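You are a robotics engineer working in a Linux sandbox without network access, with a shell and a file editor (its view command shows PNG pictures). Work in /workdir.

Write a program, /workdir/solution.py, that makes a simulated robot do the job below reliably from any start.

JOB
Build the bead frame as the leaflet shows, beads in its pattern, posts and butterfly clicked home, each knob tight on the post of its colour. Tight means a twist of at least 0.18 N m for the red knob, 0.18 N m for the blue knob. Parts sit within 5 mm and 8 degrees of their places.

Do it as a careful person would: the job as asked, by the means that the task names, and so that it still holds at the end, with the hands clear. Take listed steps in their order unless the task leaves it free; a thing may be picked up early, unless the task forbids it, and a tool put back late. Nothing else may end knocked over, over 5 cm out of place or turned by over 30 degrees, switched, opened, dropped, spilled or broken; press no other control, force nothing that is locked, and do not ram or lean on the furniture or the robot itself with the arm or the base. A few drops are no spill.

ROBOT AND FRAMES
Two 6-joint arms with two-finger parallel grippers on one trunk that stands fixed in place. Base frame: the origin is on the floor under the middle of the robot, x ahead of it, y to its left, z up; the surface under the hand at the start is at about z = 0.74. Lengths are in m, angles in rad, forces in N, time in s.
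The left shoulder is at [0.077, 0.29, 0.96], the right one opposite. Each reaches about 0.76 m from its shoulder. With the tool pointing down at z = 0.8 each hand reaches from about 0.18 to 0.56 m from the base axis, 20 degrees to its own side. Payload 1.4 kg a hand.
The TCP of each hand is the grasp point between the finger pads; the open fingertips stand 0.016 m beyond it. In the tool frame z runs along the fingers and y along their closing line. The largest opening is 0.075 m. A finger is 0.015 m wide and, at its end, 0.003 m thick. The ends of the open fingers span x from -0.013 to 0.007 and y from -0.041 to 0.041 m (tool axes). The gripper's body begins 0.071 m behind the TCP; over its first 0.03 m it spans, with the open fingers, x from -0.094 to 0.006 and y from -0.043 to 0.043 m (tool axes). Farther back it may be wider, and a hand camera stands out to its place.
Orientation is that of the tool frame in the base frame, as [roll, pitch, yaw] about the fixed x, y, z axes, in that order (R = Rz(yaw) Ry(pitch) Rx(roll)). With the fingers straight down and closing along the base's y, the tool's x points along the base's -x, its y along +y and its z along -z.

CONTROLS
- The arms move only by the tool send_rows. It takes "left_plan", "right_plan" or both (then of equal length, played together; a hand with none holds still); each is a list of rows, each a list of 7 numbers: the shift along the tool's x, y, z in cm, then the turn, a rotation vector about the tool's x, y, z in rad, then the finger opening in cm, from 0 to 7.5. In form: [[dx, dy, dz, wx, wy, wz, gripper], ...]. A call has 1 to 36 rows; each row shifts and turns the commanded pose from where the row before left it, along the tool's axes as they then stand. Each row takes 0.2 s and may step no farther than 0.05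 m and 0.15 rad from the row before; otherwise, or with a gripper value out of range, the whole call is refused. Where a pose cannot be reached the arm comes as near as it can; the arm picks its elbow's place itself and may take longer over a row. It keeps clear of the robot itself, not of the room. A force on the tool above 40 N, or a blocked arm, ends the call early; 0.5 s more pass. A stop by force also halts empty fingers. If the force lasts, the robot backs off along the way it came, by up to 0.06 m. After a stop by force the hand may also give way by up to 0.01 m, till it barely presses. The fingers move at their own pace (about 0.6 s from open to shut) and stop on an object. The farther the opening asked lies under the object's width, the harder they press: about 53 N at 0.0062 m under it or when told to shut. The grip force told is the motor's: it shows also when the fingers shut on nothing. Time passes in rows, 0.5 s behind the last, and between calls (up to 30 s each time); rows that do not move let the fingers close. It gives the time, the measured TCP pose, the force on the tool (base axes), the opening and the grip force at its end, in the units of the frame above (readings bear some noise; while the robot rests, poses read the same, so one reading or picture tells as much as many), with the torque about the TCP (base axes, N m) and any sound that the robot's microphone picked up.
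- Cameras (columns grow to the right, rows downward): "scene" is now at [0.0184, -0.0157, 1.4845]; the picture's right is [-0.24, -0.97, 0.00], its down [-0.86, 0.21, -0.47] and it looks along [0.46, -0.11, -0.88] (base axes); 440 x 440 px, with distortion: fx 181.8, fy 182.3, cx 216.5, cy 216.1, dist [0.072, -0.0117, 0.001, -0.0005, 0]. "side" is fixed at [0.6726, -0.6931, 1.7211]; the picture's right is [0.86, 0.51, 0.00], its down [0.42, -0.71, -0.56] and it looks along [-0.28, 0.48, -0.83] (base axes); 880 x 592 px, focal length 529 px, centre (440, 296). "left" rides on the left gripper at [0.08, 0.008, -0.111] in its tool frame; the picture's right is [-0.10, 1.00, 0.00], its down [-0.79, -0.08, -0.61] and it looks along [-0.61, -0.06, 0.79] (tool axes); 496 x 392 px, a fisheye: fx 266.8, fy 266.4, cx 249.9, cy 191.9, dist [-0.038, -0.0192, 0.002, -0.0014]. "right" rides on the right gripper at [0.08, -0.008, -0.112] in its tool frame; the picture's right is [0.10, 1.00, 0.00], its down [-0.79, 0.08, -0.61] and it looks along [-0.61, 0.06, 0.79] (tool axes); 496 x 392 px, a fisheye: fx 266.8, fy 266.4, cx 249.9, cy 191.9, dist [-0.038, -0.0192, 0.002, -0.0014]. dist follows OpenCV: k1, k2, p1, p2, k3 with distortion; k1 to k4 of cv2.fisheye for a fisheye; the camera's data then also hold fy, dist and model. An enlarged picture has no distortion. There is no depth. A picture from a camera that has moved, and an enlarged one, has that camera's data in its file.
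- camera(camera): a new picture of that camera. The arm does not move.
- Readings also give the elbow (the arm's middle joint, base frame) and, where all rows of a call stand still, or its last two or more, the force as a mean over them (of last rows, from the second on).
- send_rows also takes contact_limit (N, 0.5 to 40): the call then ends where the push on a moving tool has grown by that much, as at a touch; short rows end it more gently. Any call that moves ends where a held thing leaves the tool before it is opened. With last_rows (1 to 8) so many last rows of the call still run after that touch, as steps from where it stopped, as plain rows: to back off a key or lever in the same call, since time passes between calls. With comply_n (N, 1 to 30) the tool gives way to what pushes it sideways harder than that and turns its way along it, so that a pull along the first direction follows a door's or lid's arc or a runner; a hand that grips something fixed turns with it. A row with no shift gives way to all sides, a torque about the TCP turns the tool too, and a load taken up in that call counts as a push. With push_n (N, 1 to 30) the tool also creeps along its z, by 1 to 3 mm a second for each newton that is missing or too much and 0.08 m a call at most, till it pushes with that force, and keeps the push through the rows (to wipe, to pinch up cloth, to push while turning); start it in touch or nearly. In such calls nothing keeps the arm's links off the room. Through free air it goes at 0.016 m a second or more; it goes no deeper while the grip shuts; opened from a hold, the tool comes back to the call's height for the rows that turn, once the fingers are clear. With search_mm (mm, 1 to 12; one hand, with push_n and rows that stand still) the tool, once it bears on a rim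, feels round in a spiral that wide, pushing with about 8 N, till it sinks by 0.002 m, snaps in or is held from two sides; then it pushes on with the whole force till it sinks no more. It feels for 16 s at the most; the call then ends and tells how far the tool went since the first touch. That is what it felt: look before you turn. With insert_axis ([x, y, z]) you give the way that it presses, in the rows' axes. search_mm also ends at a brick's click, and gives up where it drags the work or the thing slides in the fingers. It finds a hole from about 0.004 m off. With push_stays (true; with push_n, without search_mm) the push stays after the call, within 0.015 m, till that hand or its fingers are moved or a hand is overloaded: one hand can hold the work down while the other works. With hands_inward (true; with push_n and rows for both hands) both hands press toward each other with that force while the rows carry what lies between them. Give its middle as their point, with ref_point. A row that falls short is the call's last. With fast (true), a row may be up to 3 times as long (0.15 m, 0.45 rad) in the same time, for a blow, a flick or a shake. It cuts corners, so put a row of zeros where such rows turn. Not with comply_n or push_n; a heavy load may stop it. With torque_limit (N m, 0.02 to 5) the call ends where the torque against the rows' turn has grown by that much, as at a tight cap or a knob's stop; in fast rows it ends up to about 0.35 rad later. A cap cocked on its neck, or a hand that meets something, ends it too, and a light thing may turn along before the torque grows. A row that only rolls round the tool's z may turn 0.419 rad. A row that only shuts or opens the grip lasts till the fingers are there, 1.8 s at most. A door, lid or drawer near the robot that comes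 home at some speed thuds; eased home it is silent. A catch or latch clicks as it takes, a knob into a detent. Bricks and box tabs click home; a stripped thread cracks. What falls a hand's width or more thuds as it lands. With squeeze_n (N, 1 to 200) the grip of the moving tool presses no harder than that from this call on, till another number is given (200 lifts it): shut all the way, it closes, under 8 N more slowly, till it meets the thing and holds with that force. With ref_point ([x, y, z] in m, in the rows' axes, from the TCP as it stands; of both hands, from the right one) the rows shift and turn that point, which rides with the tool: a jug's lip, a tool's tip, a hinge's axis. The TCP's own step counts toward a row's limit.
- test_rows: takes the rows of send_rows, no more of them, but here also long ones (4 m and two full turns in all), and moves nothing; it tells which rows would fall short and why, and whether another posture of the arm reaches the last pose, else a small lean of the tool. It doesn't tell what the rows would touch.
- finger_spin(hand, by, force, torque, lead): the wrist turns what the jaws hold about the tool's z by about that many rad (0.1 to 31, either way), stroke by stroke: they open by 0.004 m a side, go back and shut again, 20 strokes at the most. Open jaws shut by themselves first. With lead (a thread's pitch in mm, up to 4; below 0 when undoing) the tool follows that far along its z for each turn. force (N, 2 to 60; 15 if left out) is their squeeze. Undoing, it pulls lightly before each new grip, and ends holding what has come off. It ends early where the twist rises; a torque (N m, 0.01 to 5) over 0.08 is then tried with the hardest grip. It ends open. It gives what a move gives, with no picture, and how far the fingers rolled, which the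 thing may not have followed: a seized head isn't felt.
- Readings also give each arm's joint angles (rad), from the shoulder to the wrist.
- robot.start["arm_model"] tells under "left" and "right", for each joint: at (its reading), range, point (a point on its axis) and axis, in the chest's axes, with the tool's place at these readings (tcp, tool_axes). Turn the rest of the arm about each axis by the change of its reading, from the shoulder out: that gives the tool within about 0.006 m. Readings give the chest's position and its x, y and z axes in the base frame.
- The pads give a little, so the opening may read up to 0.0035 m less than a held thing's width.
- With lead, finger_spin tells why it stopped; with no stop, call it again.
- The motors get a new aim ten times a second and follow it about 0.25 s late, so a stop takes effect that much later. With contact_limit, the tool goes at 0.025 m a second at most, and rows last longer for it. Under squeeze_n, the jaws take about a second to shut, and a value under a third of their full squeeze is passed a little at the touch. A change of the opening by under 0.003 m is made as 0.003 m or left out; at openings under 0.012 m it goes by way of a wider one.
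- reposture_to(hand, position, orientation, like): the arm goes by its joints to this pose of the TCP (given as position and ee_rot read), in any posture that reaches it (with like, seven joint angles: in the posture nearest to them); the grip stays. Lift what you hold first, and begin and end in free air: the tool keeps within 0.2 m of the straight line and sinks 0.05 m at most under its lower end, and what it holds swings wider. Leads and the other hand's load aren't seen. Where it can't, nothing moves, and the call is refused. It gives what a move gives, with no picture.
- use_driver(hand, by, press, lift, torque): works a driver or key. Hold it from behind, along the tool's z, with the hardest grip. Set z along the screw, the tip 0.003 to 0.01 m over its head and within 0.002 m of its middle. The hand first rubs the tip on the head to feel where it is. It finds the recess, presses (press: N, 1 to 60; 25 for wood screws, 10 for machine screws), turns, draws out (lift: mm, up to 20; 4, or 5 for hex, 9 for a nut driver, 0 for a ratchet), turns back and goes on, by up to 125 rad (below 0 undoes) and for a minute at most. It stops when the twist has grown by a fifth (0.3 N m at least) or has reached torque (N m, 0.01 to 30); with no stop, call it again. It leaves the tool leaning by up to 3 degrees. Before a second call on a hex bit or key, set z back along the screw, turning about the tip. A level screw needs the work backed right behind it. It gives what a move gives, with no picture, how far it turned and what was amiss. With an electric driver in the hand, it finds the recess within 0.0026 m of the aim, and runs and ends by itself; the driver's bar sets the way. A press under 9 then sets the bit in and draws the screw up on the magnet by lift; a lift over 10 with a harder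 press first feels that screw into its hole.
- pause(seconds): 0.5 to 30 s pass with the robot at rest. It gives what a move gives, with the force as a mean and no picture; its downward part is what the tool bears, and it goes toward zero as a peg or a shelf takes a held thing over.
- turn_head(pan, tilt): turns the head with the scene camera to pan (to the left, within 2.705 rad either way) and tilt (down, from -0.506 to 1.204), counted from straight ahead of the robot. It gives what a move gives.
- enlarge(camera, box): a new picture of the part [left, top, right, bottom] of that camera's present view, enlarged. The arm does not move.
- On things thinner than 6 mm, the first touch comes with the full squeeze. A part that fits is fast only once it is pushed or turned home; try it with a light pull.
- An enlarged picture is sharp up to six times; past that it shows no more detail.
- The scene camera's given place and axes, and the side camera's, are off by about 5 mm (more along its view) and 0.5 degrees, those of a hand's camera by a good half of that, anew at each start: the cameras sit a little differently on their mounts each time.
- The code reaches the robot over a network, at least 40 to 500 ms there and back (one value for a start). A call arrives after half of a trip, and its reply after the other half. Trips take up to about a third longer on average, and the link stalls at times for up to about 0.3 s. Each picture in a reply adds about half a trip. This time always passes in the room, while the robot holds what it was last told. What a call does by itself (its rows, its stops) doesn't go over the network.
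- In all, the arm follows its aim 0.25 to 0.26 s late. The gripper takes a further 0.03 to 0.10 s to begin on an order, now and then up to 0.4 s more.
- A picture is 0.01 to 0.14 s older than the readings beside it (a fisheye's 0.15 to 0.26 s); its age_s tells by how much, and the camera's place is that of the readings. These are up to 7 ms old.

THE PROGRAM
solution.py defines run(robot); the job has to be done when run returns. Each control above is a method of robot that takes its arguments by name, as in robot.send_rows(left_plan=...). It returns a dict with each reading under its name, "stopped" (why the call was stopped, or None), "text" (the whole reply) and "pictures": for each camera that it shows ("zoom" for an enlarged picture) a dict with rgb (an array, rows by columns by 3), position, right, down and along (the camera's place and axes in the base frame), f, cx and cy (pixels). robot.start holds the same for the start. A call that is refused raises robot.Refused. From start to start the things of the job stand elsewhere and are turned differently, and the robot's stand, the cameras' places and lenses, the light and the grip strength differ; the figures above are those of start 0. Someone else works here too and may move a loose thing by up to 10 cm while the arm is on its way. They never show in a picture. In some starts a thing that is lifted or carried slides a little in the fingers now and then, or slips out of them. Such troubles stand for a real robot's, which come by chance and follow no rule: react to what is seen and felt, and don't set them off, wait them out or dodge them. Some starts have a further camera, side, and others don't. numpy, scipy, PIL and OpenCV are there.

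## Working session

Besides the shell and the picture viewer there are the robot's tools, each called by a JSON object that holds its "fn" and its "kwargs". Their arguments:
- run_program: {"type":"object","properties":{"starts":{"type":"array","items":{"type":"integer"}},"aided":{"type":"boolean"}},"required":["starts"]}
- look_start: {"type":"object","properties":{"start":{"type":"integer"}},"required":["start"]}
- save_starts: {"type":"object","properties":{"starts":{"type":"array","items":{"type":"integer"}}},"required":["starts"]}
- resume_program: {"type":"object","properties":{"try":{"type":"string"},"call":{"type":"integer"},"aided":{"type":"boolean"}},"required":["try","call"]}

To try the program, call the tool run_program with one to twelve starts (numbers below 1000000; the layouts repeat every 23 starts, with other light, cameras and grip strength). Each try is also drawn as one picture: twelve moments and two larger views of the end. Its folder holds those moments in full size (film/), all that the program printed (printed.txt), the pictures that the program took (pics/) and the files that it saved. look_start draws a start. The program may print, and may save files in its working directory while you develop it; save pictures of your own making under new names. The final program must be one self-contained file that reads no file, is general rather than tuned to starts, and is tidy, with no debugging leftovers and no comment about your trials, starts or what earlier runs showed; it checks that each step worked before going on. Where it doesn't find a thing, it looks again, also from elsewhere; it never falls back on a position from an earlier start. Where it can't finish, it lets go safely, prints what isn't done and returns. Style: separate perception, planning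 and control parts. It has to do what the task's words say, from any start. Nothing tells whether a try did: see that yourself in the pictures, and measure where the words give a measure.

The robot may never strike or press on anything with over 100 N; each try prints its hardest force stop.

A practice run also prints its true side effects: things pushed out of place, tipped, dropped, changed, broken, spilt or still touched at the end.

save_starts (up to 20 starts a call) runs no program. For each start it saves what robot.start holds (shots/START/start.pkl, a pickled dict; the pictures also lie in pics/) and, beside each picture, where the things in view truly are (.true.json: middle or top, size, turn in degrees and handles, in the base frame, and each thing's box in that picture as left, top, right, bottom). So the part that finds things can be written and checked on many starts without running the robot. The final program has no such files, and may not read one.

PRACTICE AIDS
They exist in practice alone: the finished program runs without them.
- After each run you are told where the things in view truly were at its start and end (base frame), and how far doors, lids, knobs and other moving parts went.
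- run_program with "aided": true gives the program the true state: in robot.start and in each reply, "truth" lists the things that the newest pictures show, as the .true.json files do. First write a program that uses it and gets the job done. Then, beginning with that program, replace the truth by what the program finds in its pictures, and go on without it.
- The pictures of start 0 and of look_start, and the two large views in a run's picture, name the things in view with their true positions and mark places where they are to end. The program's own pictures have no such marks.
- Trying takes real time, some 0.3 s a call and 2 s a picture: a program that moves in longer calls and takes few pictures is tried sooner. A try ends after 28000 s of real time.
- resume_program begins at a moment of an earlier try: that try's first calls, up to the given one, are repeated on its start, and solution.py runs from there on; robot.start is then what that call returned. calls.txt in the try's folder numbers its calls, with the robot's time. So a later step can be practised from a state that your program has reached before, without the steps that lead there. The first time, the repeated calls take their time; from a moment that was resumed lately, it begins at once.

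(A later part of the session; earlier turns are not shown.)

```bash
cd /workdir && cat src/d_vision.py
```

```text
# ======================================================================================
# Perception: colours, and fitting the outlines of known shapes to pictures.
# ======================================================================================

TINTS = {"red": (0, 16, 0.11, 2), "wood": (27, 10, 0.045, 0.33), "yellow": (45, 10.5, 0.16, 2),
         "green": (138, 28, 0.075, 2), "blue": (222, 22, 0.08, 2), "purple": (282, 34, 0.06, 2)}
GREY_PATCH = {"scene": np.s_[300:, 100:340], "left": np.s_[270:380, 150:350], "right": np.s_[270:380, 150:350]}
WIDEST_RAY = 52 * DEG
GLARE, GLOOM = 195, 20


def chroma(rgb):
    r, g, b = np.moveaxis(rgb, -1, 0)
    total = r + g + b + 10
    return (r - (g + b) / 2) / total, 0.866 * (g - b) / total


def tint(rgb, colour):
    """How surely white-balanced pixels have the named colour, from 0 to 1."""
    hue, width, palest, deepest = TINTS[colour]
    x, y = chroma(rgb)
    off = np.abs((np.degrees(np.arctan2(y, x)) - hue + 180) % 360 - 180)
    depth = np.hypot(x, y)
    inside = np.minimum((width - off) / 6, np.minimum(depth - palest, deepest - depth) / 0.04)
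    return np.clip(inside + 0.5, 0, 1)


def white_balance(name, picture):
    """Channel gains that make the robot's own body grey."""
    pixels = picture["rgb"][GREY_PATCH[name]].reshape(-1, 3).astype(np.float32)
    pixels = pixels[(pixels.min(1) > 15) & (pixels.max(1) < 235)]
    return 1 / np.median(pixels / pixels.mean(1, keepdims=True), axis=0)


def given_pose(picture):
    axes = np.c_[picture["right"], picture["down"], picture["along"]]
    return frame(picture["position"], Rotation.from_matrix(axes).as_matrix())


def lens_pixels(picture, points):
    """Where points, in the camera's axes, lie in its full picture."""
    x, y, z = points.T
    radius, k = np.hypot(x, y) + 1e-9, picture["dist"]
    if picture["model"] == "fisheye":
        t = np.minimum(np.arctan2(radius, z), 1.2)
        bent = t * (1 + k[0] * t ** 2 + k[1] * t ** 4 + k[2] * t ** 6 + k[3] * t ** 8)
    else:
        t = np.minimum(radius / np.maximum(z, 1e-3), 1.8)
        bent = t * (1 + k[0] * t ** 2 + k[1] * t ** 4 + k[4] * t ** 6)
    return np.c_[picture["f"] * x * bent / radius + picture["cx"], picture["fy"] * y * bent / radius + picture["cy"]]


class View:
    """A white-balanced picture without distortion. blinds are the robot's bodies that may be in it."""

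    def __init__(self, rgb, focal, middle, pose, blinds=(), valid=None):
        self.rgb = cv2.GaussianBlur(rgb.astype(np.float32), (0, 0), 0.7)
        self.focal, self.middle, self.pose, self.blinds = focal, np.array(middle, float), pose, list(blinds)
        self.size = np.array(rgb.shape[1::-1])
        if valid is None:
            columns, rows = np.meshgrid(*(np.arange(n) - m for n, m in zip(self.size, self.middle)))
            valid = np.hypot(columns, rows) < focal * np.tan(WIDEST_RAY) if self.blinds else np.ones(rgb.shape[:2])
        self.valid = cv2.erode(valid.astype(np.uint8), np.ones((7, 7)), borderValue=0).astype(np.float32)
        self.tints, self.reading = {}, None

    @property
    def eye(self):
        return self.pose[:3, 3]

    @property
    def lens(self):
        return np.array([[self.focal, 0, self.middle[0]], [0, self.focal, self.middle[1]], [0, 0, 1]])

    def local(self, points):
        return (points - self.eye) @ self.pose[:3, :3]

    def pixels(self, points):
        local = self.local(points)
        return local[..., :2] / np.maximum(local[..., 2:], 0.005) * self.focal + self.middle

    def tint(self, colour):
        if colour not in self.tints:
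            self.tints[colour] = tint(self.rgb, colour)
        return self.tints[colour]

    def silhouette(self, pose, solid):
        return cv2.convexHull(self.pixels(apply(pose, solid.corners)).astype(np.float32))[:, 0]

    def slopes(self, points, origin):
        """The derivatives of the points' pixels by a nudge about the origin: points x 2 x 6."""
        local = self.local(points)
        rows = (np.eye(3)[:2] - local[:, :2, None] / local[:, None, 2:] * Z) * self.focal / local[:, None, 2:]
        rows = rows @ self.pose[:3, :3].T
        return np.concatenate([rows, np.cross((points - origin)[:, None], rows)], -1)

    def near(self, bodies, points, pad):
        """Those of the bodies that overlap the points in this picture."""
        pixels = self.pixels(points)
        low, high = pixels.min(0) - pad, pixels.max(0) + pad
        boxes = [self.pixels(apply(pose, solid.bounds)) for pose, solid in bodies]
        return [body for body, box in zip(bodies, boxes) if (box.max(0) > low).all() and (box.min(0) < high).all()]


def blank_view(pose, blinds):
    """A wide view without a picture, to tell what a camera would see."""
    return View(np.zeros((520, 520, 3)), 200, (260, 260), pose, blinds)


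def sample(image, pixels):
    pixels = np.atleast_2d(pixels).astype(np.float32)
    if pixels.size == 0:
        return np.zeros(pixels.shape[:-1] + image.shape[2:], np.float32)
    grid = pixels if pixels.ndim == 3 else pixels[None]
    values = cv2.remap(image, grid[..., 0], grid[..., 1], cv2.INTER_LINEAR)
    return values if pixels.ndim == 3 else values[0]


def hidden(eye, points, bodies, grow=0.0):
    covered = np.zeros(len(points), bool)
    for pose, solid in bodies:
        back = inverse(pose)
        covered |= solid.hides(apply(back, eye), apply(back, points), grow)
    return covered


def stitch(views, axes, focal, middle, size):
    """Joins views from one place into a single view with the given axes and lens."""
    joined = View(np.zeros((8, 8, 3)), focal, middle, frame(views[0].eye, axes))
    rgb, best = np.zeros(size[::-1] + (3,), np.float32), np.zeros(size[::-1], np.float32)
    for view in views:
        warp = joined.lens @ axes.T @ view.pose[:3, :3] @ np.linalg.inv(view.lens)
        inset = cv2.distanceTransform(view.valid.astype(np.uint8), cv2.DIST_L1, 3)
        tile, weight = cv2.warpPerspective(view.rgb, warp, size), cv2.warpPerspective(inset, warp, size)
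        shared = (weight > 1) & (best > 1)
        if shared.sum() > 200:
            tile *= np.median(rgb[shared].sum(1) / (tile[shared].sum(1) + 1))
        better = weight > best
        rgb[better], best[better] = tile[better], weight[better]
    return View(rgb, focal, middle, joined.pose, views[0].blinds, best > 1)


def spread(pose, shifts, turns, axes=np.eye(3), pivot=None):
    """The nudges of one standard deviation, as columns: along and about the axes through the pivot."""
    arm = np.zeros(3) if pivot is None else pose[:3, 3] - pivot
    return np.block([[axes * shifts, np.cross(axes.T, arm).T * turns], [np.zeros((3, 3)), axes * turns]])


def outline(view, bodies, others):
    """Visible points on the outlines of the coloured bodies: places, pixels, outward normals, colours."""
    found = []
    for pose, solid in bodies:
        corners = apply(pose, solid.corners)
        depth = view.local(corners)[:, 2]
        if solid.colour is None or depth.min() < 0.01:
            continue
        pixels = view.pixels(corners)
        ring = cv2.convexHull(pixels.astype(np.float32), returnPoints=False)[:, 0]
        a, b = ring, np.roll(ring, -1)
        sides = pixels[b] - pixels[a]
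        ends = np.cumsum(np.linalg.norm(sides, axis=1))
        places = np.linspace(0, ends[-1], int(np.clip(ends[-1] / 5, 40, 400)), endpoint=False) + 0.5
        i = np.minimum(np.searchsorted(ends, places), len(ring) - 1)
        t = 1 - (ends[i] - places) / np.linalg.norm(sides[i], axis=1)
        t = (t * depth[a[i]] / (t * depth[a[i]] + (1 - t) * depth[b[i]]))[:, None]
        points = corners[a[i]] * (1 - t) + corners[b[i]] * t
        own = [body for body in bodies if body[1] is not solid or body[0] is not pose]
        alike = [body for body in own + others if body[1].colour == solid.colour]
        clear = sample(view.valid, view.pixels(points)) > 0.99
        nearer = points + unit(view.eye - points) * 0.002 * (solid.colour == "dark")
        clear &= ~hidden(view.eye, nearer, own, 0.0003) & ~hidden(view.eye, points, others, 0.001)
        clear &= ~hidden(view.eye, view.eye + 4 * (points - view.eye), alike, 0.001)
        normals = unit(np.c_[sides[i, 1], -sides[i, 0]])
        found.append((points[clear], normals[clear], np.full(clear.sum(), solid.colour)))
    if not found:
        return np.zeros((0, 3)), np.zeros((0, 2)), np.zeros((0, 2)), np.zeros(0, str)
    points, normals, colours = (np.concatenate(column) for column in zip(*found))
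    return points, view.pixels(points), normals, colours


def nearest_edges(view, pixels, normals, colours, reach):
    """How far along each normal the colour ends at an edge (nan where there is none), and where glare or gloom hides it."""
    span = int(2 * reach) + 1
    steps = np.arange(-span - 3, span + 4.0)
    strips = sample(view.rgb, pixels[:, None] + normals[:, None] * steps[:, None])
    light = strips.mean(2)
    inside = np.clip(2 - 2.7 * light / (light.max(1, keepdims=True) + 1), 0, 1)
    for colour in set(colours) - {"dark"}:
        inside[colours == colour] = tint(strips[colours == colour], colour)
    contrast = np.linalg.norm(strips[:, 2:] - strips[:, :-2], axis=2)[:, 1:-1]
    merit = np.minimum(contrast[:, 1:-1], 40) * np.clip(inside[:, :-6] - inside[:, 6:], 0, 1)
    steps, row = steps[3:-3], np.arange(len(pixels))
    j = np.argmax(merit * np.exp(-(steps / (2 * reach)) ** 2), 1)
    good = merit[row, j] > 4
    for _ in range(2):
        j = np.clip(j + np.argmax(contrast[row[:, None], j[:, None] + np.arange(3)], 1) - 1, 0, len(steps) - 1)
    before, peak, after = contrast[row[:, None], j[:, None] + np.arange(3)].T
    offsets = steps[j] + np.clip(0.5 * (before - after) / np.minimum(before - 2 * peak + after, -1e-3), -1, 1)
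    gloom = ~good & (light[:, span - 2:span + 2].max(1) < GLOOM)
    light = light[row[:, None], j[:, None] + np.array([0, 3, 5, 6])]
    glare = light[:, 1:].max(1) > np.maximum(GLARE, 1.15 * light[:, 0])
    return np.where(good, offsets, np.nan), (glare | gloom) & (colours != "dark")


class Fit:
    """A fitted pose. support is the share of the visible outline that lies on edges.

    firmness is the same share with each point counted by its say in the pose, so that the end of a rod weighs as much
    as a side. loose is the nudge that moves the points without an edge by a pixel, and the others least.
    """

    def __init__(self, pose, seen, support=0.0, firmness=0.0, information=np.zeros((6, 6)), loose=np.zeros(6)):
        self.pose, self.seen, self.support, self.information, self.loose = pose, seen, support, information, loose
        self.merit = (support + firmness) / 2


def fit_outline(views, solids, pose, doubt, others=(), reach=6.0, start=None):
    """Refines the pose of solids that is known to within doubt (see spread), from their edges in the views.

    One more unknown for each view lets the whole outline swell or shrink a little, as blur and shading make it.
    """
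    prior, pose = pose, pose if start is None else start
    amount = np.r_[np.linalg.lstsq(doubt, difference(pose, prior), rcond=None)[0], np.zeros(len(views))]
    corners = apply(pose, np.vstack([solid.bounds for solid in solids]))
    blockers = [view.near(list(others) + view.blinds, corners, 3 * reach) for view in views]
    for reach in [reach * 0.6 ** i for i in range(12) if reach * 0.6 ** i > 1.6] + [1.5, 1.2]:
        rows, seen = [np.zeros((0, len(amount) + 3))], 0
        for k, view in enumerate(views):
            points, pixels, normals, colours = outline(view, [(pose, solid) for solid in solids], blockers[k])
            if len(points) >= 6:
                scale = view.focal / view.local(points)[:, 2].mean()
                swell = np.hypot(0.25, 0.00012 * scale) * np.eye(len(views))[k]
                offsets, spoilt = nearest_edges(view, pixels + normals * (swell @ amount[6:]), normals, colours, reach)
                slopes = np.einsum("ni,nij->nj", normals, view.slopes(points, pose[:3, 3]))
                seen += len(points) - 0.8 * spoilt.sum()
                constant = np.r_[swell, scale, min(1, 20 / max(np.isfinite(offsets).sum(), 1))]
                rows.append(np.c_[slopes, np.tile(constant, (len(points), 1)), offsets][~spoilt])
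        rows = np.vstack(rows)
        slopes, (scales, shares, offsets) = rows[:, :-3], rows[:, -3:].T
        if np.isfinite(offsets).sum() < 6:
            return Fit(pose, seen)
        offsets, effects = np.nan_to_num(offsets, nan=1e6), np.c_[slopes[:, :6] @ doubt, slopes[:, 6:]]
        trust, step = shares / ((0.25 * reach) ** 2 + (0.0001 * scales) ** 2), np.zeros(len(amount))
        for i in range(6):
            errors = offsets - effects @ step
            weights = trust / (1 + (errors / (reach * max(0.5, 2 - i / 2) + 0.0001 * scales)) ** 2) ** 2
            normal = effects.T @ (effects * weights[:, None]) + np.eye(len(amount))
            step = np.linalg.solve(normal, effects.T @ (weights * offsets) - amount)
        amount = amount + step
        pose = nudged(prior, doubt @ amount[:6])
    whole = slopes.T @ (slopes * weights[:, None])
    information = whole[:6, :6] - whole[:6, 6:] @ np.linalg.solve(whole[6:, 6:] + np.eye(len(views)), whole[6:, :6])
    on_edge, swollen = np.abs(errors) < 1.0 + 0.0004 * scales, 0.1 * max(0, np.abs(amount[6:]).max() - 3)
    normal = effects.T @ (effects * trust[:, None]) + np.eye(len(amount))
    say = trust * (effects * np.linalg.solve(normal, effects.T).T).sum(1)
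    loose = eigh(effects.T @ (effects * (trust * ~on_edge)[:, None]), normal)[1][:, -1]
    return Fit(pose, seen, on_edge.sum() / seen - swollen, say @ on_edge / say.sum() - swollen, information,
               doubt @ loose[:6] / np.abs(effects @ loose).max())


def paint(size, polygon, value, image=None):
    image = np.zeros(tuple(size[::-1]), np.float32) if image is None else image
    return cv2.fillConvexPoly(image, np.round(np.clip(polygon, -9000, 9000) * 8).astype(np.int32), value, cv2.LINE_8, 3)


def rough_match(view, solids, pose, doubt, others=()):
    """The pose, shifted within its doubt to where the colours in the picture suit it best."""
    corners = apply(pose, np.vstack([solid.corners for solid in solids]))
    slopes = view.slopes(corners.mean(0)[None], pose[:3, 3])[0] @ doubt
    scale, cover = 160 / view.size.max(), slopes @ slopes.T
    size = np.ceil(view.size * scale).astype(int)
    pad = int(np.clip(3.5 * np.sqrt(cover.trace()) * scale, 3, 70))
    known = cv2.resize(view.valid, tuple(size), interpolation=cv2.INTER_AREA)
    for body in view.blinds:
        paint(size, view.silhouette(*body) * scale, 0, known)
    masks = {}
    for solid in solids:
        if solid.colour in TINTS:
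            masks[solid.colour] = paint(size, view.silhouette(pose, solid) * scale, 1, masks.get(solid.colour))
    whole = np.max(list(masks.values()), axis=0)
    merit = 0
    for colour, mask in masks.items():
        evidence = cv2.resize(view.tint(colour), tuple(size), interpolation=cv2.INTER_AREA) - 0.4
        for other in others:
            if other[1].colour == colour:
                paint(size, view.silhouette(*other) * scale, 0, evidence)
        rim = cv2.dilate(mask, np.ones((7, 7))) * (1 - whole)
        merit = merit + cv2.matchTemplate(np.pad(evidence * known, pad), mask - rim, cv2.TM_CCORR)
    moves = np.stack(np.meshgrid(*[np.arange(-pad, pad + 1)] * 2), -1) / scale
    oddness = np.einsum("abi,ij,abj->ab", moves, np.linalg.inv(cover + np.eye(2)), moves)
    best = np.unravel_index(np.argmax(merit / max(whole.sum(), 1) - 0.004 * oddness), merit.shape)
    return nudged(pose, doubt @ slopes.T @ np.linalg.solve(cover + np.eye(2), moves[best]))


def locate(views, solids, pose, doubt, others=(), turns=(0,)):
    """The best fit within the doubt.

    It starts from the pose's rough match or the pose itself, also turned about its z, and then from places along the
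    way that the edges found so far leave open.
    """
    reach = np.clip(0.003 * views[0].focal / np.linalg.norm(pose[:3, 3] - views[0].eye), 6, 16)
    best = None
    for start, angle in itertools.product((rough_match(views[0], solids, pose, doubt, others), pose), turns):
        fit = fit_outline(views, solids, pose @ turn(Z * angle), doubt, others, reach, start @ turn(Z * angle))
        if best is None or fit.merit > best.merit:
            best, prior = fit, pose @ turn(Z * angle)
        if best.merit > 0.88:
            return best
    for start in [nudged(best.pose, best.loose * 2 * reach * k) for k in (1, -1, 2, -2, 3, -3) if best.support > 0.4]:
        if best.merit < 0.88 and np.linalg.norm(np.linalg.solve(doubt, difference(start, prior))) < 4:
            fit = fit_outline(views, solids, prior, doubt, others, reach, start)
            best = fit if fit.merit > best.merit + 0.03 else best
    return best


def colour_match(view, thing, others=()):
    """The share of the thing's visible face that has its colour, and the share of it that is visible."""
    right = visible = total = 0
    blockers = view.near(list(others) + view.blinds, apply(thing.pose, thing.shape.corners), 2)
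    for solid in thing.shape.solids:
        if solid.colour:
            blend = np.random.default_rng(0).dirichlet(np.full(8, 0.6), 300) @ solid.bounds
            points = apply(thing.pose, blend[solid.distance(blend) < -0.001])
            own = [(thing.pose, other) for other in thing.shape.solids if other.colour != solid.colour]
            pixels = view.pixels(points)
            clear = (sample(view.valid, pixels) > 0.99) & ~hidden(view.eye, points, blockers + own, 0.0005)
            size = np.ptp(solid.bounds, axis=0).prod() ** (2 / 3) / len(points)
            right += size * tint(sample(view.rgb, pixels[clear]), solid.colour).sum()
            visible, total = visible + size * clear.sum(), total + size * len(points)
    return right / max(visible, 1e-9), visible / total


def hole_match(view, thing, others=()):
    """From -1 to 1: whether the holes that face the camera show dark; 0 if none can be seen."""
    votes = []
    ring = np.linspace(0, 2 * np.pi, 10, endpoint=False)
    for centre, axis, radius in thing.shape.holes:
        u = unit(np.cross(axis, (1, 2, 3)))
        circle = np.outer(np.cos(ring), u) + np.outer(np.sin(ring), np.cross(axis, u))
        inner, outer = (apply(thing.pose, centre + circle * r) for r in (0.45 * radius, 1.3 * radius + 0.003))
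        facing = unit(view.eye - inner[0]) @ thing.pose[:3, :3] @ axis
        clear = (sample(view.valid, view.pixels(inner)) > 0.99) & ~hidden(view.eye, inner, list(others) + view.blinds)
        if facing > 0.3 and clear.mean() > 0.5:
            dark, light = (np.median(sample(view.rgb, view.pixels(p[clear])).sum(1)) for p in (inner, outer))
            votes.append(np.clip((0.75 - dark / (light + 1)) / 0.2, -1, 1))
    return np.mean(votes) if votes else 0.0


class Calibration:
    """Finds the errors of both arms and of the head camera from their views of the base."""

    HEAD_DOUBT = np.r_[0.005, 0.005, 0.008, [0.009] * 3]

    def __init__(self, models):
        self.models, self.head_error = models, np.zeros(6)
        self.places, self.sightings = [], []

    def new_place(self, pose):
        self.places.append(np.r_[pose[:2, 3], heading(pose)])

    def camera_pose(self, name, reading):
        """The true pose of a camera; the reading is an arm's joint angles, or the head camera's given pose."""
        if name == "scene":
            return nudged(reading, self.head_error)
        model = self.models[name]
        return model.tool(model.true_joints(reading)) @ model.mount

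    def add(self, name, view, fit):
        play = spread(fit.pose, [0.0006] * 3, [0.002] * 3, pivot=view.eye) * (0.3 if name == "scene" else 1)
        noise = np.linalg.inv(fit.information + np.diag([1e3] * 3 + [10] * 3)) + play @ play.T
        weight = np.linalg.inv(np.linalg.cholesky(noise))
        self.sightings.append((name, view.reading, inverse(view.pose) @ fit.pose, weight, len(self.places) - 1))

    def solve(self):
        """Updates the errors, and returns the base's pose at its newest place."""
        size = len(ArmModel.DOUBT)

        def misses(x):
            for i, model in enumerate(self.models.values()):
                model.set_errors(ArmModel.EXPECTED + ArmModel.DOUBT * x[i * size:(i + 1) * size])
            self.head_error = self.HEAD_DOUBT * x[2 * size:2 * size + 6]
            self.places = list(places + 0.03 * x[2 * size + 6:].reshape(-1, 3))
            errors = np.array([weight @ difference(self.camera_pose(name, reading) @ seen, flat(*self.places[place]))
                               for name, reading, seen, weight, place in self.sightings])
            return np.r_[(errors / (1 + (errors ** 2).sum(1, keepdims=True) / 30) ** 0.25).ravel(), x]

        places = np.array(self.places)
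        start = [(model.errors - ArmModel.EXPECTED) / ArmModel.DOUBT for model in self.models.values()]
        start = np.r_[np.concatenate(start), self.head_error / self.HEAD_DOUBT, np.zeros(places.size)]
        misses(least_squares(misses, start, max_nfev=10).x)
        return flat(*self.places[-1])
```

```bash
cd /workdir && cat src/f_planning.py
```

```text
# ======================================================================================
# Planning: clearances, paths, grasps, and where to put things.
# ======================================================================================

ROOMY, TIGHT = 0.013, 0.0015             # clearance in free moves, and the least next to a part
SPARE = 0.009                            # between an open finger and the part it is about to take
JOINT_LEVERS = np.array([0.45, 0.45, 0.35, 0.22, 0.16, 0.12])
FINGER_SKIN = np.vstack([skin(gripper_solids(0)[2:3], 0.006), skin(gripper_solids(0)[3:4], 0.010)])
HAND_SKIN = {hand: np.vstack([skin(PALM, 0.013), skin(camera_solids(hand), 0.008)]) for hand in SIDES}
TRUNK = {hand: trunk_bodies(hand) for hand in SIDES}


def strain(model, tools):
    """A cost for tool poses that bring joints near the ends of their ranges; infinite beyond them."""
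    margin = model.slack(model.solve(tools))
    return np.where(margin > 0.05, 3 * np.clip(1 - margin / 0.3, 0, 1) ** 2, np.inf)


def raised(poses, height):
    return shift(z=height) @ poses


class Room:
    """What one arm has to keep clear of, with its fingers so far open and perhaps a load (thing, pose in the tool)."""

    def __init__(self, model, things, opening, load=None, margin=ROOMY):
        self.model, self.margin, self.far = model, margin, margin + 0.012
        finger = FINGER_SKIN + Y * opening / 2
        self.points = np.vstack([finger, finger * (1, -1, 1), HAND_SKIN[model.hand]]
                                + ([apply(load[1], load[0].shape.skin)] if load else []))
        self.bodies = bodies_of(things) + TRUNK[model.hand]
        boxes = np.array([apply(pose, solid.bounds) for pose, solid in self.bodies])
        self.low, self.high = boxes.min(1) - self.far, boxes.max(1) + self.far

    def clearance(self, joints):
        """The distance to the nearest obstacle for each posture."""
        tools, (_, elbow, end, wrist, motor) = forward(self.model.hand, joints)
        links = [elbow + (end - elbow) * t for t in (0.3, 0.5, 0.7, 0.85, 1)] + [(end + wrist) / 2, wrist, motor]
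        tools, links = self.model.root @ tools, apply(self.model.root, np.stack(links, 1))
        least = np.full(len(joints), self.far)
        for points, radius in ((apply(tools, self.points), 0.0), (links, 0.053)):
            low, high = points.min(1) - radius, points.max(1) + radius
            least = np.minimum(least, low[:, 2] - TABLE)
            close = ((low[None] < self.high[:, None]) & (high[None] > self.low[:, None])).all(-1)
            for i in np.flatnonzero(close.any(1)):
                (pose, solid), rows = self.bodies[i], np.flatnonzero(close[i])
                some = points[rows]
                row, column = np.nonzero(((some > self.low[i] - radius) & (some < self.high[i] + radius)).all(-1))
                np.minimum.at(least, rows[row], solid.distance(apply(inverse(pose), some[row, column])) - radius)
        return least

    def clearance_at(self, tools, slack=0.03):
        """The same for tool poses; negative where one is out of reach."""
        joints = self.model.solve(np.reshape(tools, (-1, 4, 4)))
        return np.where(self.model.slack(joints) > slack, self.clearance(joints), -1)

    def way_out(self, tool, least=0.03, roomy=ROOMY):
        """The end of a straight move from a tight place into the open, or None."""
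        back, inward = -tool[:3, 2], tool[:3, 0]
        steps = np.r_[0, 0.006, np.arange(0.012, 0.14 if roomy == ROOMY else 0.2, 0.012)]
        slack = min(0.03, self.model.slack(self.model.solve(tool)) - 0.02)
        for way in (back, Z, unit(back + Z), unit(back + inward), inward):
            tools = np.array([frame(way * step) @ tool for step in steps])
            clear = self.clearance_at(tools[:7], slack)
            if not (clear[-1] > roomy and least <= steps[6]) and clear[1:].min() > min(0, clear[0] - 0.001):
                clear = np.r_[clear, self.clearance_at(tools[7:], slack)]
            passable = np.cumprod(clear >= min(clear[0] - 0.0005, 0.003)) > 0
            free = np.flatnonzero(passable & (clear > roomy) & (steps[:len(clear)] >= least))
            if len(free):
                return tools[free[0]]
        return None

    def path(self, start, goal):
        """Postures that lead from start to goal through the open, or None."""
        ends = self.clearance(np.array([start, goal])) - 0.001

        def free(joints):
            allowed = np.full(len(joints), self.margin)
            for end, clear in zip((start, goal), ends):
                away = np.linalg.norm((joints - end) * JOINT_LEVERS, axis=1)
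                allowed = np.minimum(allowed, clear + 0.03 * away + 0.12 * np.maximum(away - 0.08, 0))
            return self.clearance(joints) >= allowed

        def passable(a, b):
            joints = np.linspace(a, b, int(np.linalg.norm((a - b) * JOINT_LEVERS) / 0.010) + 2)
            return free(joints[2::5]).all() and free(joints).all() if len(joints) > 2 else True

        if passable(start, goal):
            return np.array([start, goal])
        random = np.random.default_rng(0)
        nodes, verdicts = np.array([start, goal]), {(0, 1): False}
        exits = self.model.solve(np.array([
            frame(way * step) @ tool for tool in self.model.tool(nodes) for step in (0.03, 0.06, 0.09)
            for way in (Z, -tool[:3, 2], tool[:3, 0], -tool[:3, 0], unit(Z + tool[:3, 0]), unit(Z - tool[:3, 0]))]))
        nodes = np.vstack([nodes, exits[(self.model.slack(exits) > 0.05) & free(exits)]])
        for scatter in (0.15, 0.25, 0.35, 0.5, 0.7):
            more = start + (goal - start) * np.clip(random.uniform(-0.2, 1.2, (90, 1)), 0, 1)
            more = more + random.normal(size=more.shape) * scatter * (0.7, 1, 1, 1, 0.5, 1)
            more = more[self.model.slack(more) > 0.1]
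            nodes = np.vstack([nodes, more[self.clearance(more) > self.margin + 0.005]]) if len(more) else nodes
            lengths = np.linalg.norm((nodes[:, None] - nodes) * JOINT_LEVERS, axis=2) + 0.02
            for _ in range(70):
                for (i, j), good in verdicts.items():
                    lengths[i, j] = lengths[j, i] = lengths[i, j] * good
                before = dijkstra(lengths, indices=0, return_predecessors=True)[1]
                if before[1] < 0:
                    break
                route = [1]
                while route[0] != 0:
                    route.insert(0, before[route[0]])
                for edge in (tuple(sorted(pair)) for pair in zip(route, route[1:])):
                    if edge not in verdicts:
                        verdicts[edge] = passable(nodes[edge[0]], nodes[edge[1]])
                    if not verdicts[edge]:
                        break
                else:
                    return nodes[route]
        return None


@functools.lru_cache
def grasps_of(kind):
    """All ways to hold a part: the tool's poses in its frame, the widths between the pads, and costs."""
    poses, widths, costs = [], [], []
    angles = np.arange(0, 360, 5) * DEG
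    for (point, axis, width, cost), sign in itertools.product(SHAPES[kind].pinches, (1, -1)):
        down = -Z if abs(axis[2]) < 0.5 else X
        axes = np.c_[np.cross(sign * axis, down), sign * axis, down] @ spins(1, angles)
        for short, extra in ((0, 0), (0.005, 0.4), (0.009, 1.5), (0.0125, 3)):
            poses += [frame(point - short * a[:, 2], a) for a in axes]
            widths += [width] * len(axes)
            costs += [cost + extra] * len(axes)
    poses, costs = np.array(poses), np.array(costs)
    if SHAPES[kind].tall:                                       # the camera should see past a tall part to its foot
        eyes = unit(apply(poses, CAMERA_PLACE[None])[:, 0])
        costs += 4 * np.clip(1 - np.hypot(eyes[:, 0], eyes[:, 1]) / 0.3, 0, 1)
    return poses, np.array(widths), costs


def slant_cost(tools):
    slant = np.arccos(np.clip(-tools[..., 2, 2], -1, 1))
    return np.where(slant < 70 * DEG, slant ** 2, np.inf)


class Goal:
    """Where a part is to go: its equal end poses, how far above them it comes in, and how far it may slide down."""

    def __init__(self, poses, rise, slide=0.0, upright_tool=False, costs=None):
        self.poses, self.rise, self.slide, self.upright_tool = np.array(poses), rise, slide, upright_tool
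        self.costs = np.zeros(len(poses)) if costs is None else np.array(costs)


class Transfer:
    """A plan to take a thing with one hand and bring it to one of a goal's poses."""

    def __init__(self, cost, hand, thing, grasp, width, end):
        self.cost, self.hand, self.thing, self.grasp, self.width, self.end = cost, hand, thing, grasp, width, end


def opening_for(width, spare=SPARE):
    return min(WIDEST, width + 2 * spare)


def lift_height(thing):
    """How far a thing must rise to come free of the table, or of the stand it is in."""
    in_stand = thing.kind in STAND_DEPTH and lean(thing.pose) < 0.5
    return STAND_DEPTH[thing.kind] + 0.016 if in_stand else 0.024


def tightness(clearance):
    return 3 * max(0, 1 - clearance / 0.008) ** 2 if clearance > TIGHT else np.inf


class Planner:
    """Chooses hand and grasp for one thing among the others."""

    def __init__(self, models, thing, others):
        self.models, self.thing, self.others = models, thing, others
        self.grasps, self.widths, self.costs = grasps_of(thing.kind)
        for failed in thing.failed_grasps:
            self.costs = self.costs + 2.0 * (np.einsum("nij,ij->n", self.grasps[:, :3, :3], failed[:3, :3]) > 2.85)
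        self.taking, self.placing = {}, {}

    def taking_cost(self, hand, index):
        """The cost of the tightness around a grasp where the thing is now."""
        if (hand, index) not in self.taking:
            tool, width = self.thing.pose @ self.grasps[index], self.widths[index]
            room = Room(self.models[hand], self.others + [self.thing], opening_for(width))
            cost = tightness(room.clearance_at(tool)[0] + (0.002 if width > 0.058 else 0))
            if cost < np.inf:
                lifted = between(tool, raised(tool, lift_height(self.thing)), 2)
                if Room(self.models[hand], self.others, width).clearance_at(lifted).min() < TIGHT or room.way_out(tool) is None:
                    cost = np.inf
            self.taking[hand, index] = cost
        return self.taking[hand, index]

    def descent(self, hand, grasp, width, end, goal):
        """The cost of bringing the thing down to an end pose, and how far above it the hand has to let go."""
        tool = end @ grasp
        key = (hand, width, goal.rise) + tuple(np.round(tool[:3].ravel(), 4) + 0.0)
        if key not in self.placing:
            heights = np.linspace(goal.rise + 0.008, 0, int(goal.rise / 0.008) + 2)
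            room = Room(self.models[hand], self.others, opening_for(width, 0.005))
            clear = room.clearance_at(np.array([raised(tool, h) for h in heights]))
            limits = np.where(heights <= goal.slide, 0.005, TIGHT) if goal.slide else TIGHT
            count = int(np.cumprod(clear > limits).sum())
            cost, above = np.inf, heights[max(count - 1, 0)]
            if count and above <= goal.slide:
                placed = Thing(self.thing.kind, end)
                if Room(self.models[hand], self.others + [placed], opening_for(width, 0.005)).way_out(raised(tool, above), 0.01) is not None:
                    cost = tightness(clear[:count].min()) + 25 * above
            self.placing[key] = cost, above
        return self.placing[key]

    def end_costs(self, hand, grasps, goal):
        """The costs of posture for each grasp (rows) at each of the goal's poses (columns)."""
        tools = goal.poses[None] @ grasps[:, None]
        costs = slant_cost(tools) + goal.costs
        if goal.upright_tool:
            costs[-tools[..., 2, 2] < np.cos(3 * DEG)] = np.inf
        some = np.isfinite(costs)
        costs[some] += np.maximum(*(strain(self.models[hand], raised(tools[some], h)) for h in (goal.slide, goal.rise + 0.012)))
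        return costs

    def transfer(self, goal, hands=SIDES, effort=250):
        """The best direct way to bring the thing to the goal, or None."""
        options = []
        tools = self.thing.pose @ self.grasps
        for hand in hands:
            costs = self.costs + slant_cost(tools)
            usable = np.flatnonzero(np.isfinite(costs) & (tools[:, 2, 3] + 0.016 * tools[:, 2, 2] > TABLE + TIGHT))
            costs[usable] += np.maximum(*(strain(self.models[hand], raised(tools[usable], h)) for h in (0, lift_height(self.thing))))
            usable = usable[np.isfinite(costs[usable])]
            totals = costs[usable, None] + self.end_costs(hand, self.grasps[usable], goal)
            options += [(totals[i, j], hand, usable[i], j) for i, j in zip(*np.nonzero(np.isfinite(totals)))]
        best, spent = None, len(self.taking) + len(self.placing)
        for cost, hand, index, j in sorted(options):
            work = len(self.taking) + len(self.placing) - spent
            if best and (cost + 25 * max(0, goal.slide - 0.04) > best.cost - 0.1 or work > effort / 3) or work > effort:
                break
            cost += self.taking_cost(hand, index)
            if cost < (best.cost if best else np.inf):
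                cost += self.descent(hand, self.grasps[index], self.widths[index], goal.poses[j], goal)[0]
                if cost < (best.cost if best else np.inf):
                    best = Transfer(cost, hand, self.thing, self.grasps[index], self.widths[index], goal.poses[j])
        return best

    def best_end(self, hand, grasp, width, goal):
        """The goal's pose that suits a thing already held by this grasp, or None."""
        costs = self.end_costs(hand, grasp[None], goal)[0]
        totals = [(costs[j] + self.descent(hand, grasp, width, goal.poses[j], goal)[0], j)
                  for j in np.argsort(costs)[:16] if costs[j] < np.inf]
        return goal.poses[min(totals)[1]] if totals and min(totals)[0] < np.inf else None


HOVER = 0.008                            # a part waits this far above the place where it first touches
RAIL_SEAT = BASE_TOP - TENON + POST_TOP
ROD_TOP = BASE_TOP - ROD_DEPTH + ROD_LENGTH
KNOB_REACH = 0.355                       # from the shoulder, for a hand that points straight down on a knob


class Step:
    """One part to build in, with its seat on the base.

    depth: how far it goes down from its first touch. short: how far above its seat a light push leaves it.
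    slide: how far it may slide down by itself.
    """

    def __init__(self, kind, x, z, depth, short=0.0, slide=0.0):
        self.kind, self.seat, self.depth, self.short, self.slide = kind, shift(x, 0, z), depth, short, slide
        self.part = None

    def goal(self, base):
        return Goal(base @ self.seat @ SHAPES[self.kind].twins, self.depth + HOVER, self.slide, "knob" in self.kind)


def building_steps(pattern):
    """The leaflet's steps in their order."""
    steps = [Step("rod", x, BASE_TOP - ROD_DEPTH, ROD_DEPTH) for x in ROD_PLACES]
    for layer, kinds in enumerate(pattern):
        z = BASE_TOP + layer * BEAD_HEIGHT
        steps += [Step(kind, x, z, ROD_TOP - z, slide=ROD_TOP - z - 0.025) for kind, x in zip(kinds, ROD_PLACES)]
    steps += [Step(colour + " post", x, BASE_TOP - TENON, TENON, 0.001) for colour, x in POST_PLACES.items()]
    steps += [Step("rail", 0, RAIL_SEAT, STUD_TOP - POST_TOP)]
    steps += [Step(colour + " knob", x, RAIL_SEAT + RAIL_HEIGHT, STUD_TOP - POST_TOP - RAIL_HEIGHT, 0.0075)
              for colour, x in POST_PLACES.items()]
    return steps + [Step("butterfly", 0, RAIL_SEAT + RAIL_HEIGHT - PEG, PEG, 0.001)]


KNOB_GRASP = frame(Z * 0.022, DOWN)


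def about_knob(knob, yaws):
    """Tool poses that hold the knob from above at these yaws."""
    return np.array([flat(*knob.pose[:2, 3], yaw, knob.pose[2, 3]) @ KNOB_GRASP for yaw in yaws])


def stroke(model, knob, tool, way):
    """Tool poses about the knob, from the tool's yaw to the end of the wrist's range; way is -1 for clockwise."""
    poses = about_knob(knob, heading(tool @ inverse(KNOB_GRASP)) + way * np.arange(0, 4.6, 0.06))
    joints = model.solve(poses)
    roll = joints[:, 5] * np.sign(np.median(np.diff(joints[:, 5])))
    others = model.slack(np.c_[joints[:, :5], np.zeros(len(joints))])
    return poses[:max(1, int(np.cumprod((roll < JOINT_RANGE[5, 1] - 0.2) & (others > 0.03)).sum()))]


def reaches(models, points):
    """The level distances of points from the left and the right shoulder."""
    return np.stack([model.reach(points) for model in models.values()], -1)


class Floor:
    """A map of how far each cell of the table is from each thing, and from the table's edge."""

    def __init__(self, things, table):
        self.things, self.table = things, table
        self.distances = [self.distance_map(thing) for thing in things]

    @staticmethod
    def cells(points):
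        return (points[..., :2] - MAP_CORNER) / CELL

    def distance_map(self, thing):
        free = np.ones(MAP_SIZE[::-1], np.float32)
        for pose, solid in thing.bodies():
            hull = cv2.convexHull(self.cells(apply(pose, solid.corners)).astype(np.float32))
            paint(MAP_SIZE, hull[:, 0], 0, free)
        return cv2.distanceTransform(free.astype(np.uint8), cv2.DIST_L2, 5) * CELL

    def room(self, shape, poses):
        """For each pose of the shape: its distance from each thing, and from the table's edge."""
        sparse = shape.skin[np.unique(np.round(apply(poses[0], shape.skin)[:, :2] / 0.012), axis=0, return_index=True)[1]]
        points = apply(poses, sparse)[..., :2]
        column, row = np.moveaxis(np.clip(np.round(self.cells(points)).astype(int), 0, np.array(MAP_SIZE) - 1), -1, 0)
        edge = np.minimum(points - self.table[0], self.table[1] - points).min((1, 2))
        return np.array([distance[row, column].min(1) for distance in self.distances]).T, edge


def building_sites(models, base, things, table):
    """Poses for the base from which the arms can do every step, the best first, each with the things in its way."""
    others = [thing for thing in things if thing is not base]
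    poses = np.array([flat(x, y, yaw * DEG) for yaw in (90, 75, 105, 60, 120) for x in np.arange(0.28, 0.401, 0.01)
                      for y in np.arange(-0.34, 0.341, 0.015)])
    poses = poses @ turn(Z * np.pi * (base.pose[1, 0] < 0))
    floor = Floor(others, table)
    room, edge = floor.room(base.shape, poses)
    fixed = np.array([thing.kind in ("stand", "leaflet") or thing.kind in STAND_DEPTH for thing in others])
    in_way = (room < np.where(fixed, 0.015, 0.020)) | (floor.room(SHAPES["rail"], poses)[0] < 0.06) & ~fixed
    posts = reaches(models, apply(poses, np.outer(list(POST_PLACES.values()), X)))
    rods = reaches(models, apply(poses, np.outer(ROD_PLACES, X))).max(1)
    costs = in_way.sum(1) + 2 * np.abs(poses[:, 0, 0]) + 30 * np.clip(posts.min(2).max(1) - 0.325, 0, 1)
    costs += 40 * np.clip(0.035 - edge, 0, 1) + 40 * np.clip(0.05 - room[:, fixed].min(1), 0, 1)
    for thing in others:
        taking = reaches(models, thing.centre)
        placing = posts.max(1) if "post" in thing.kind else rods
        if thing.kind not in ("stand", "leaflet") and "knob" not in thing.kind:
            effort = 5 * np.clip(taking - 0.55, 0, 1) + 5 * np.clip(placing - 0.42, 0, 1)
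            costs += np.minimum(np.where((taking < 0.68) & (placing < 0.60), effort, np.inf).min(1), 1.5 + 3 * (thing.kind in STAND_DEPTH))
    costs[(edge < 0.012) | (in_way & fixed).any(1) | (posts.min(2).max(1) > KNOB_REACH) | (posts.min((1, 2)) < 0.22)] = np.inf
    return [(poses[i], [thing for thing, hit in zip(others, in_way[i]) if hit]) for i in np.argsort(costs) if costs[i] < np.inf]


def stopover(models, thing, others, table, goal, keep_clear=()):
    """A transfer to a free place on the table from which the thing can go on to the goal, or at least nearer to that."""
    shape, planner = thing.shape, Planner(models, thing, others)
    floor = Floor(others + list(keep_clear), table)
    places = np.array([(x, y) for x in np.arange(0.22, 0.62, 0.02) for y in np.arange(-0.8, 0.6, 0.02)])
    tall = np.array([apply(other.pose, other.shape.corners)[:, 2].max() > TABLE + 0.06 or other in keep_clear
                     for other in floor.things])
    target = reaches(models, goal.poses[0, :3, 3])
    onward = (np.abs(reaches(models, places) - 0.34) * 8 + 10 * np.clip(target - (KNOB_REACH if goal.upright_tool else 0.47), 0, 1) * (
        10 if goal.upright_tool else 1)).min(1)
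    giving = (8 * np.clip(reaches(models, places) - 0.42, 0, 1) + 100 * (reaches(models, places) > 0.66) + 20 * np.clip(
        reaches(models, thing.centre) - max(0.6, reaches(models, thing.centre).min()), 0, 1)).min(1)
    fallback = None
    for rest in sorted((rest for rest in shape.rests if lean(rest) < lean(thing.pose) + 0.5 or len(shape.rests) == 1), key=lean):
        round_ = lean(rest) < 0.1 and shape.order > 4
        yaws = np.arange(0, 360 / shape.order if lean(rest) < 0.1 else 360, 30) * DEG
        options = []
        for yaw in yaws[:1] if round_ else yaws:
            poses = np.array([shift(*place) for place in places]) @ flat(0, 0, yaw) @ rest
            room, edge = floor.room(shape, poses)
            costs = onward + giving + np.linalg.norm(places - thing.centre[:2], axis=1)
            costs += 60 * np.clip(np.where(tall, 0.075, 0.04) - room, 0, 1).max(1) + 50 * np.clip(0.06 - edge, 0, 1)
            costs[(room < np.where(tall, 0.03, 0.02)).any(1) | (edge < 0.015)] = np.inf
            for _ in range(8):
                options.append((costs.min(), poses[np.argmin(costs)]))
                costs[np.linalg.norm(places - places[np.argmin(costs)], axis=1) < 0.05] = np.inf
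        for cost, pose in sorted(options, key=lambda option: option[0])[:16]:
            plan = cost < 50 and planner.transfer(Goal(pose @ shape.twins, 0.02), effort=80)
            if plan and Planner(models, Thing(thing.kind, pose), others + list(keep_clear)).transfer(goal, effort=80):
                return plan
            fallback = fallback or plan
    return fallback or None


def resting_place(models, hand, load, others, table):
    """A free place on the table where the hand can put what it holds, or None."""
    shape, floor, options = load.thing.shape, Floor(others, table), []
    places = np.array([(x, y) for x in np.arange(0.22, 0.62, 0.02) for y in np.arange(-0.8, 0.6, 0.02)])
    places = places[np.abs(models[hand].reach(places) - 0.38) < 0.15]
    for rest, yaw in itertools.product(shape.rests, np.arange(0, 360, 30) * DEG):
        poses = np.array([shift(*place) for place in places]) @ flat(0, 0, yaw) @ rest
        room, edge = floor.room(shape, poses)
        costs = 5 * np.abs(models[hand].reach(places) - 0.36) + 60 * np.clip(0.07 - np.minimum(room.min(1), edge), 0, 1) + 3 * lean(rest)
        options += [(costs[i], poses[i]) for i in np.argsort(costs)[:12:4] if min(room[i].min(), edge[i]) > 0.015]
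    planner = Planner(models, load.thing, others)
    for _, pose in sorted(options, key=lambda option: option[0]):
        end = planner.best_end(hand, inverse(load.pose), load.width, Goal(pose @ shape.twins, 0.02))
        if end is not None:
            return end
    return None


def lookouts(room, points, things, count, farthest=0.45):
    """Varied postures in the open from which the hand's camera sees most of the points."""
    random, target = np.random.default_rng(0), points.mean(0)
    joints = random.uniform((-1.2, -0.2, 0.8, 0.2, 1.2, -1.5), (1.2, 1.3, 2.2, 1.4, 1.95, 1.5), (6000, 6))
    tools = room.model.tool(joints)
    cameras = tools @ room.model.mount
    rays = target - cameras[:, :3, 3]
    distances = np.linalg.norm(rays, axis=1)
    good = ((unit(rays) * cameras[:, :3, 2]).sum(1) > np.cos(32 * DEG)) & (unit(rays)[:, 2] < -0.5) & (distances > 0.16)
    good &= (tools[:, 2, 2] < -0.6) & (tools[:, 0, 3] > 0.2)
    good = np.flatnonzero(good & (distances < max(farthest, np.min(distances[good], initial=9) + 0.1)))[:250]
    good = good[room.clearance(joints[good]) > room.margin + 0.005] if len(good) else good
    hand, shares = gripper_solids(WIDEST), []
    for i in good:
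        seen = unit(apply(inverse(cameras[i]), points))[:, 2] > np.cos(42 * DEG)
        shares.append((seen & ~hidden(cameras[i, :3, 3], points, [(tools[i], s) for s in hand] + bodies_of(things))).mean())
    chosen, shares = [], np.array(shares)
    while len(chosen) < count and shares.max(initial=0) > 0.3:
        apart = np.min([np.linalg.norm((joints[good] - other) * (1, 1, 1, 1, 1, 0.5), axis=1) for other in chosen], 0) if chosen else 0
        best = np.argmax((2 * np.minimum(shares, 0.8) - 2 * distances[good] + np.minimum(apart, 1.0)) - 9 * (shares <= 0.3))
        chosen.append(joints[good[best]])
        shares[best] = 0
    return chosen


def showing_pose(room, tool, load, things, across_base, head):
    """A pose near the tool's in which the cameras see the load against a background of another colour."""
    options, model = [], room.model
    for offset in (0, 0.04, -0.04, 0.065, -0.065):
        pose = frame(offset * across_base) @ tool
        if room.clearance_at(between(tool, pose, 6)).min() > 0.008:
            views = [blank_view(pose @ model.mount, [(pose, solid) for solid in gripper_solids(load.width)])]
            views += [blank_view(head, arm_bodies(model, model.solve(pose), load.width))] * int(load.thing.shape.tall)
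            bodies, merit = Thing(load.thing.kind, pose @ load.pose).bodies(), 0
            foot = min(apply(place, solid.corners)[:, 2].min() for place, solid in bodies) + TENON * ("post" in load.thing.kind)
            for view in views:
                heights = outline(view, bodies, bodies_of(things) + view.blinds)[0][:, 2]
                merit += np.sqrt(len(heights) + 5 * (heights < foot + 0.02).sum())
            options.append((merit * (1 - abs(offset)), offset))
    return frame(max(options, default=(0, 0))[1] * across_base) @ tool
```

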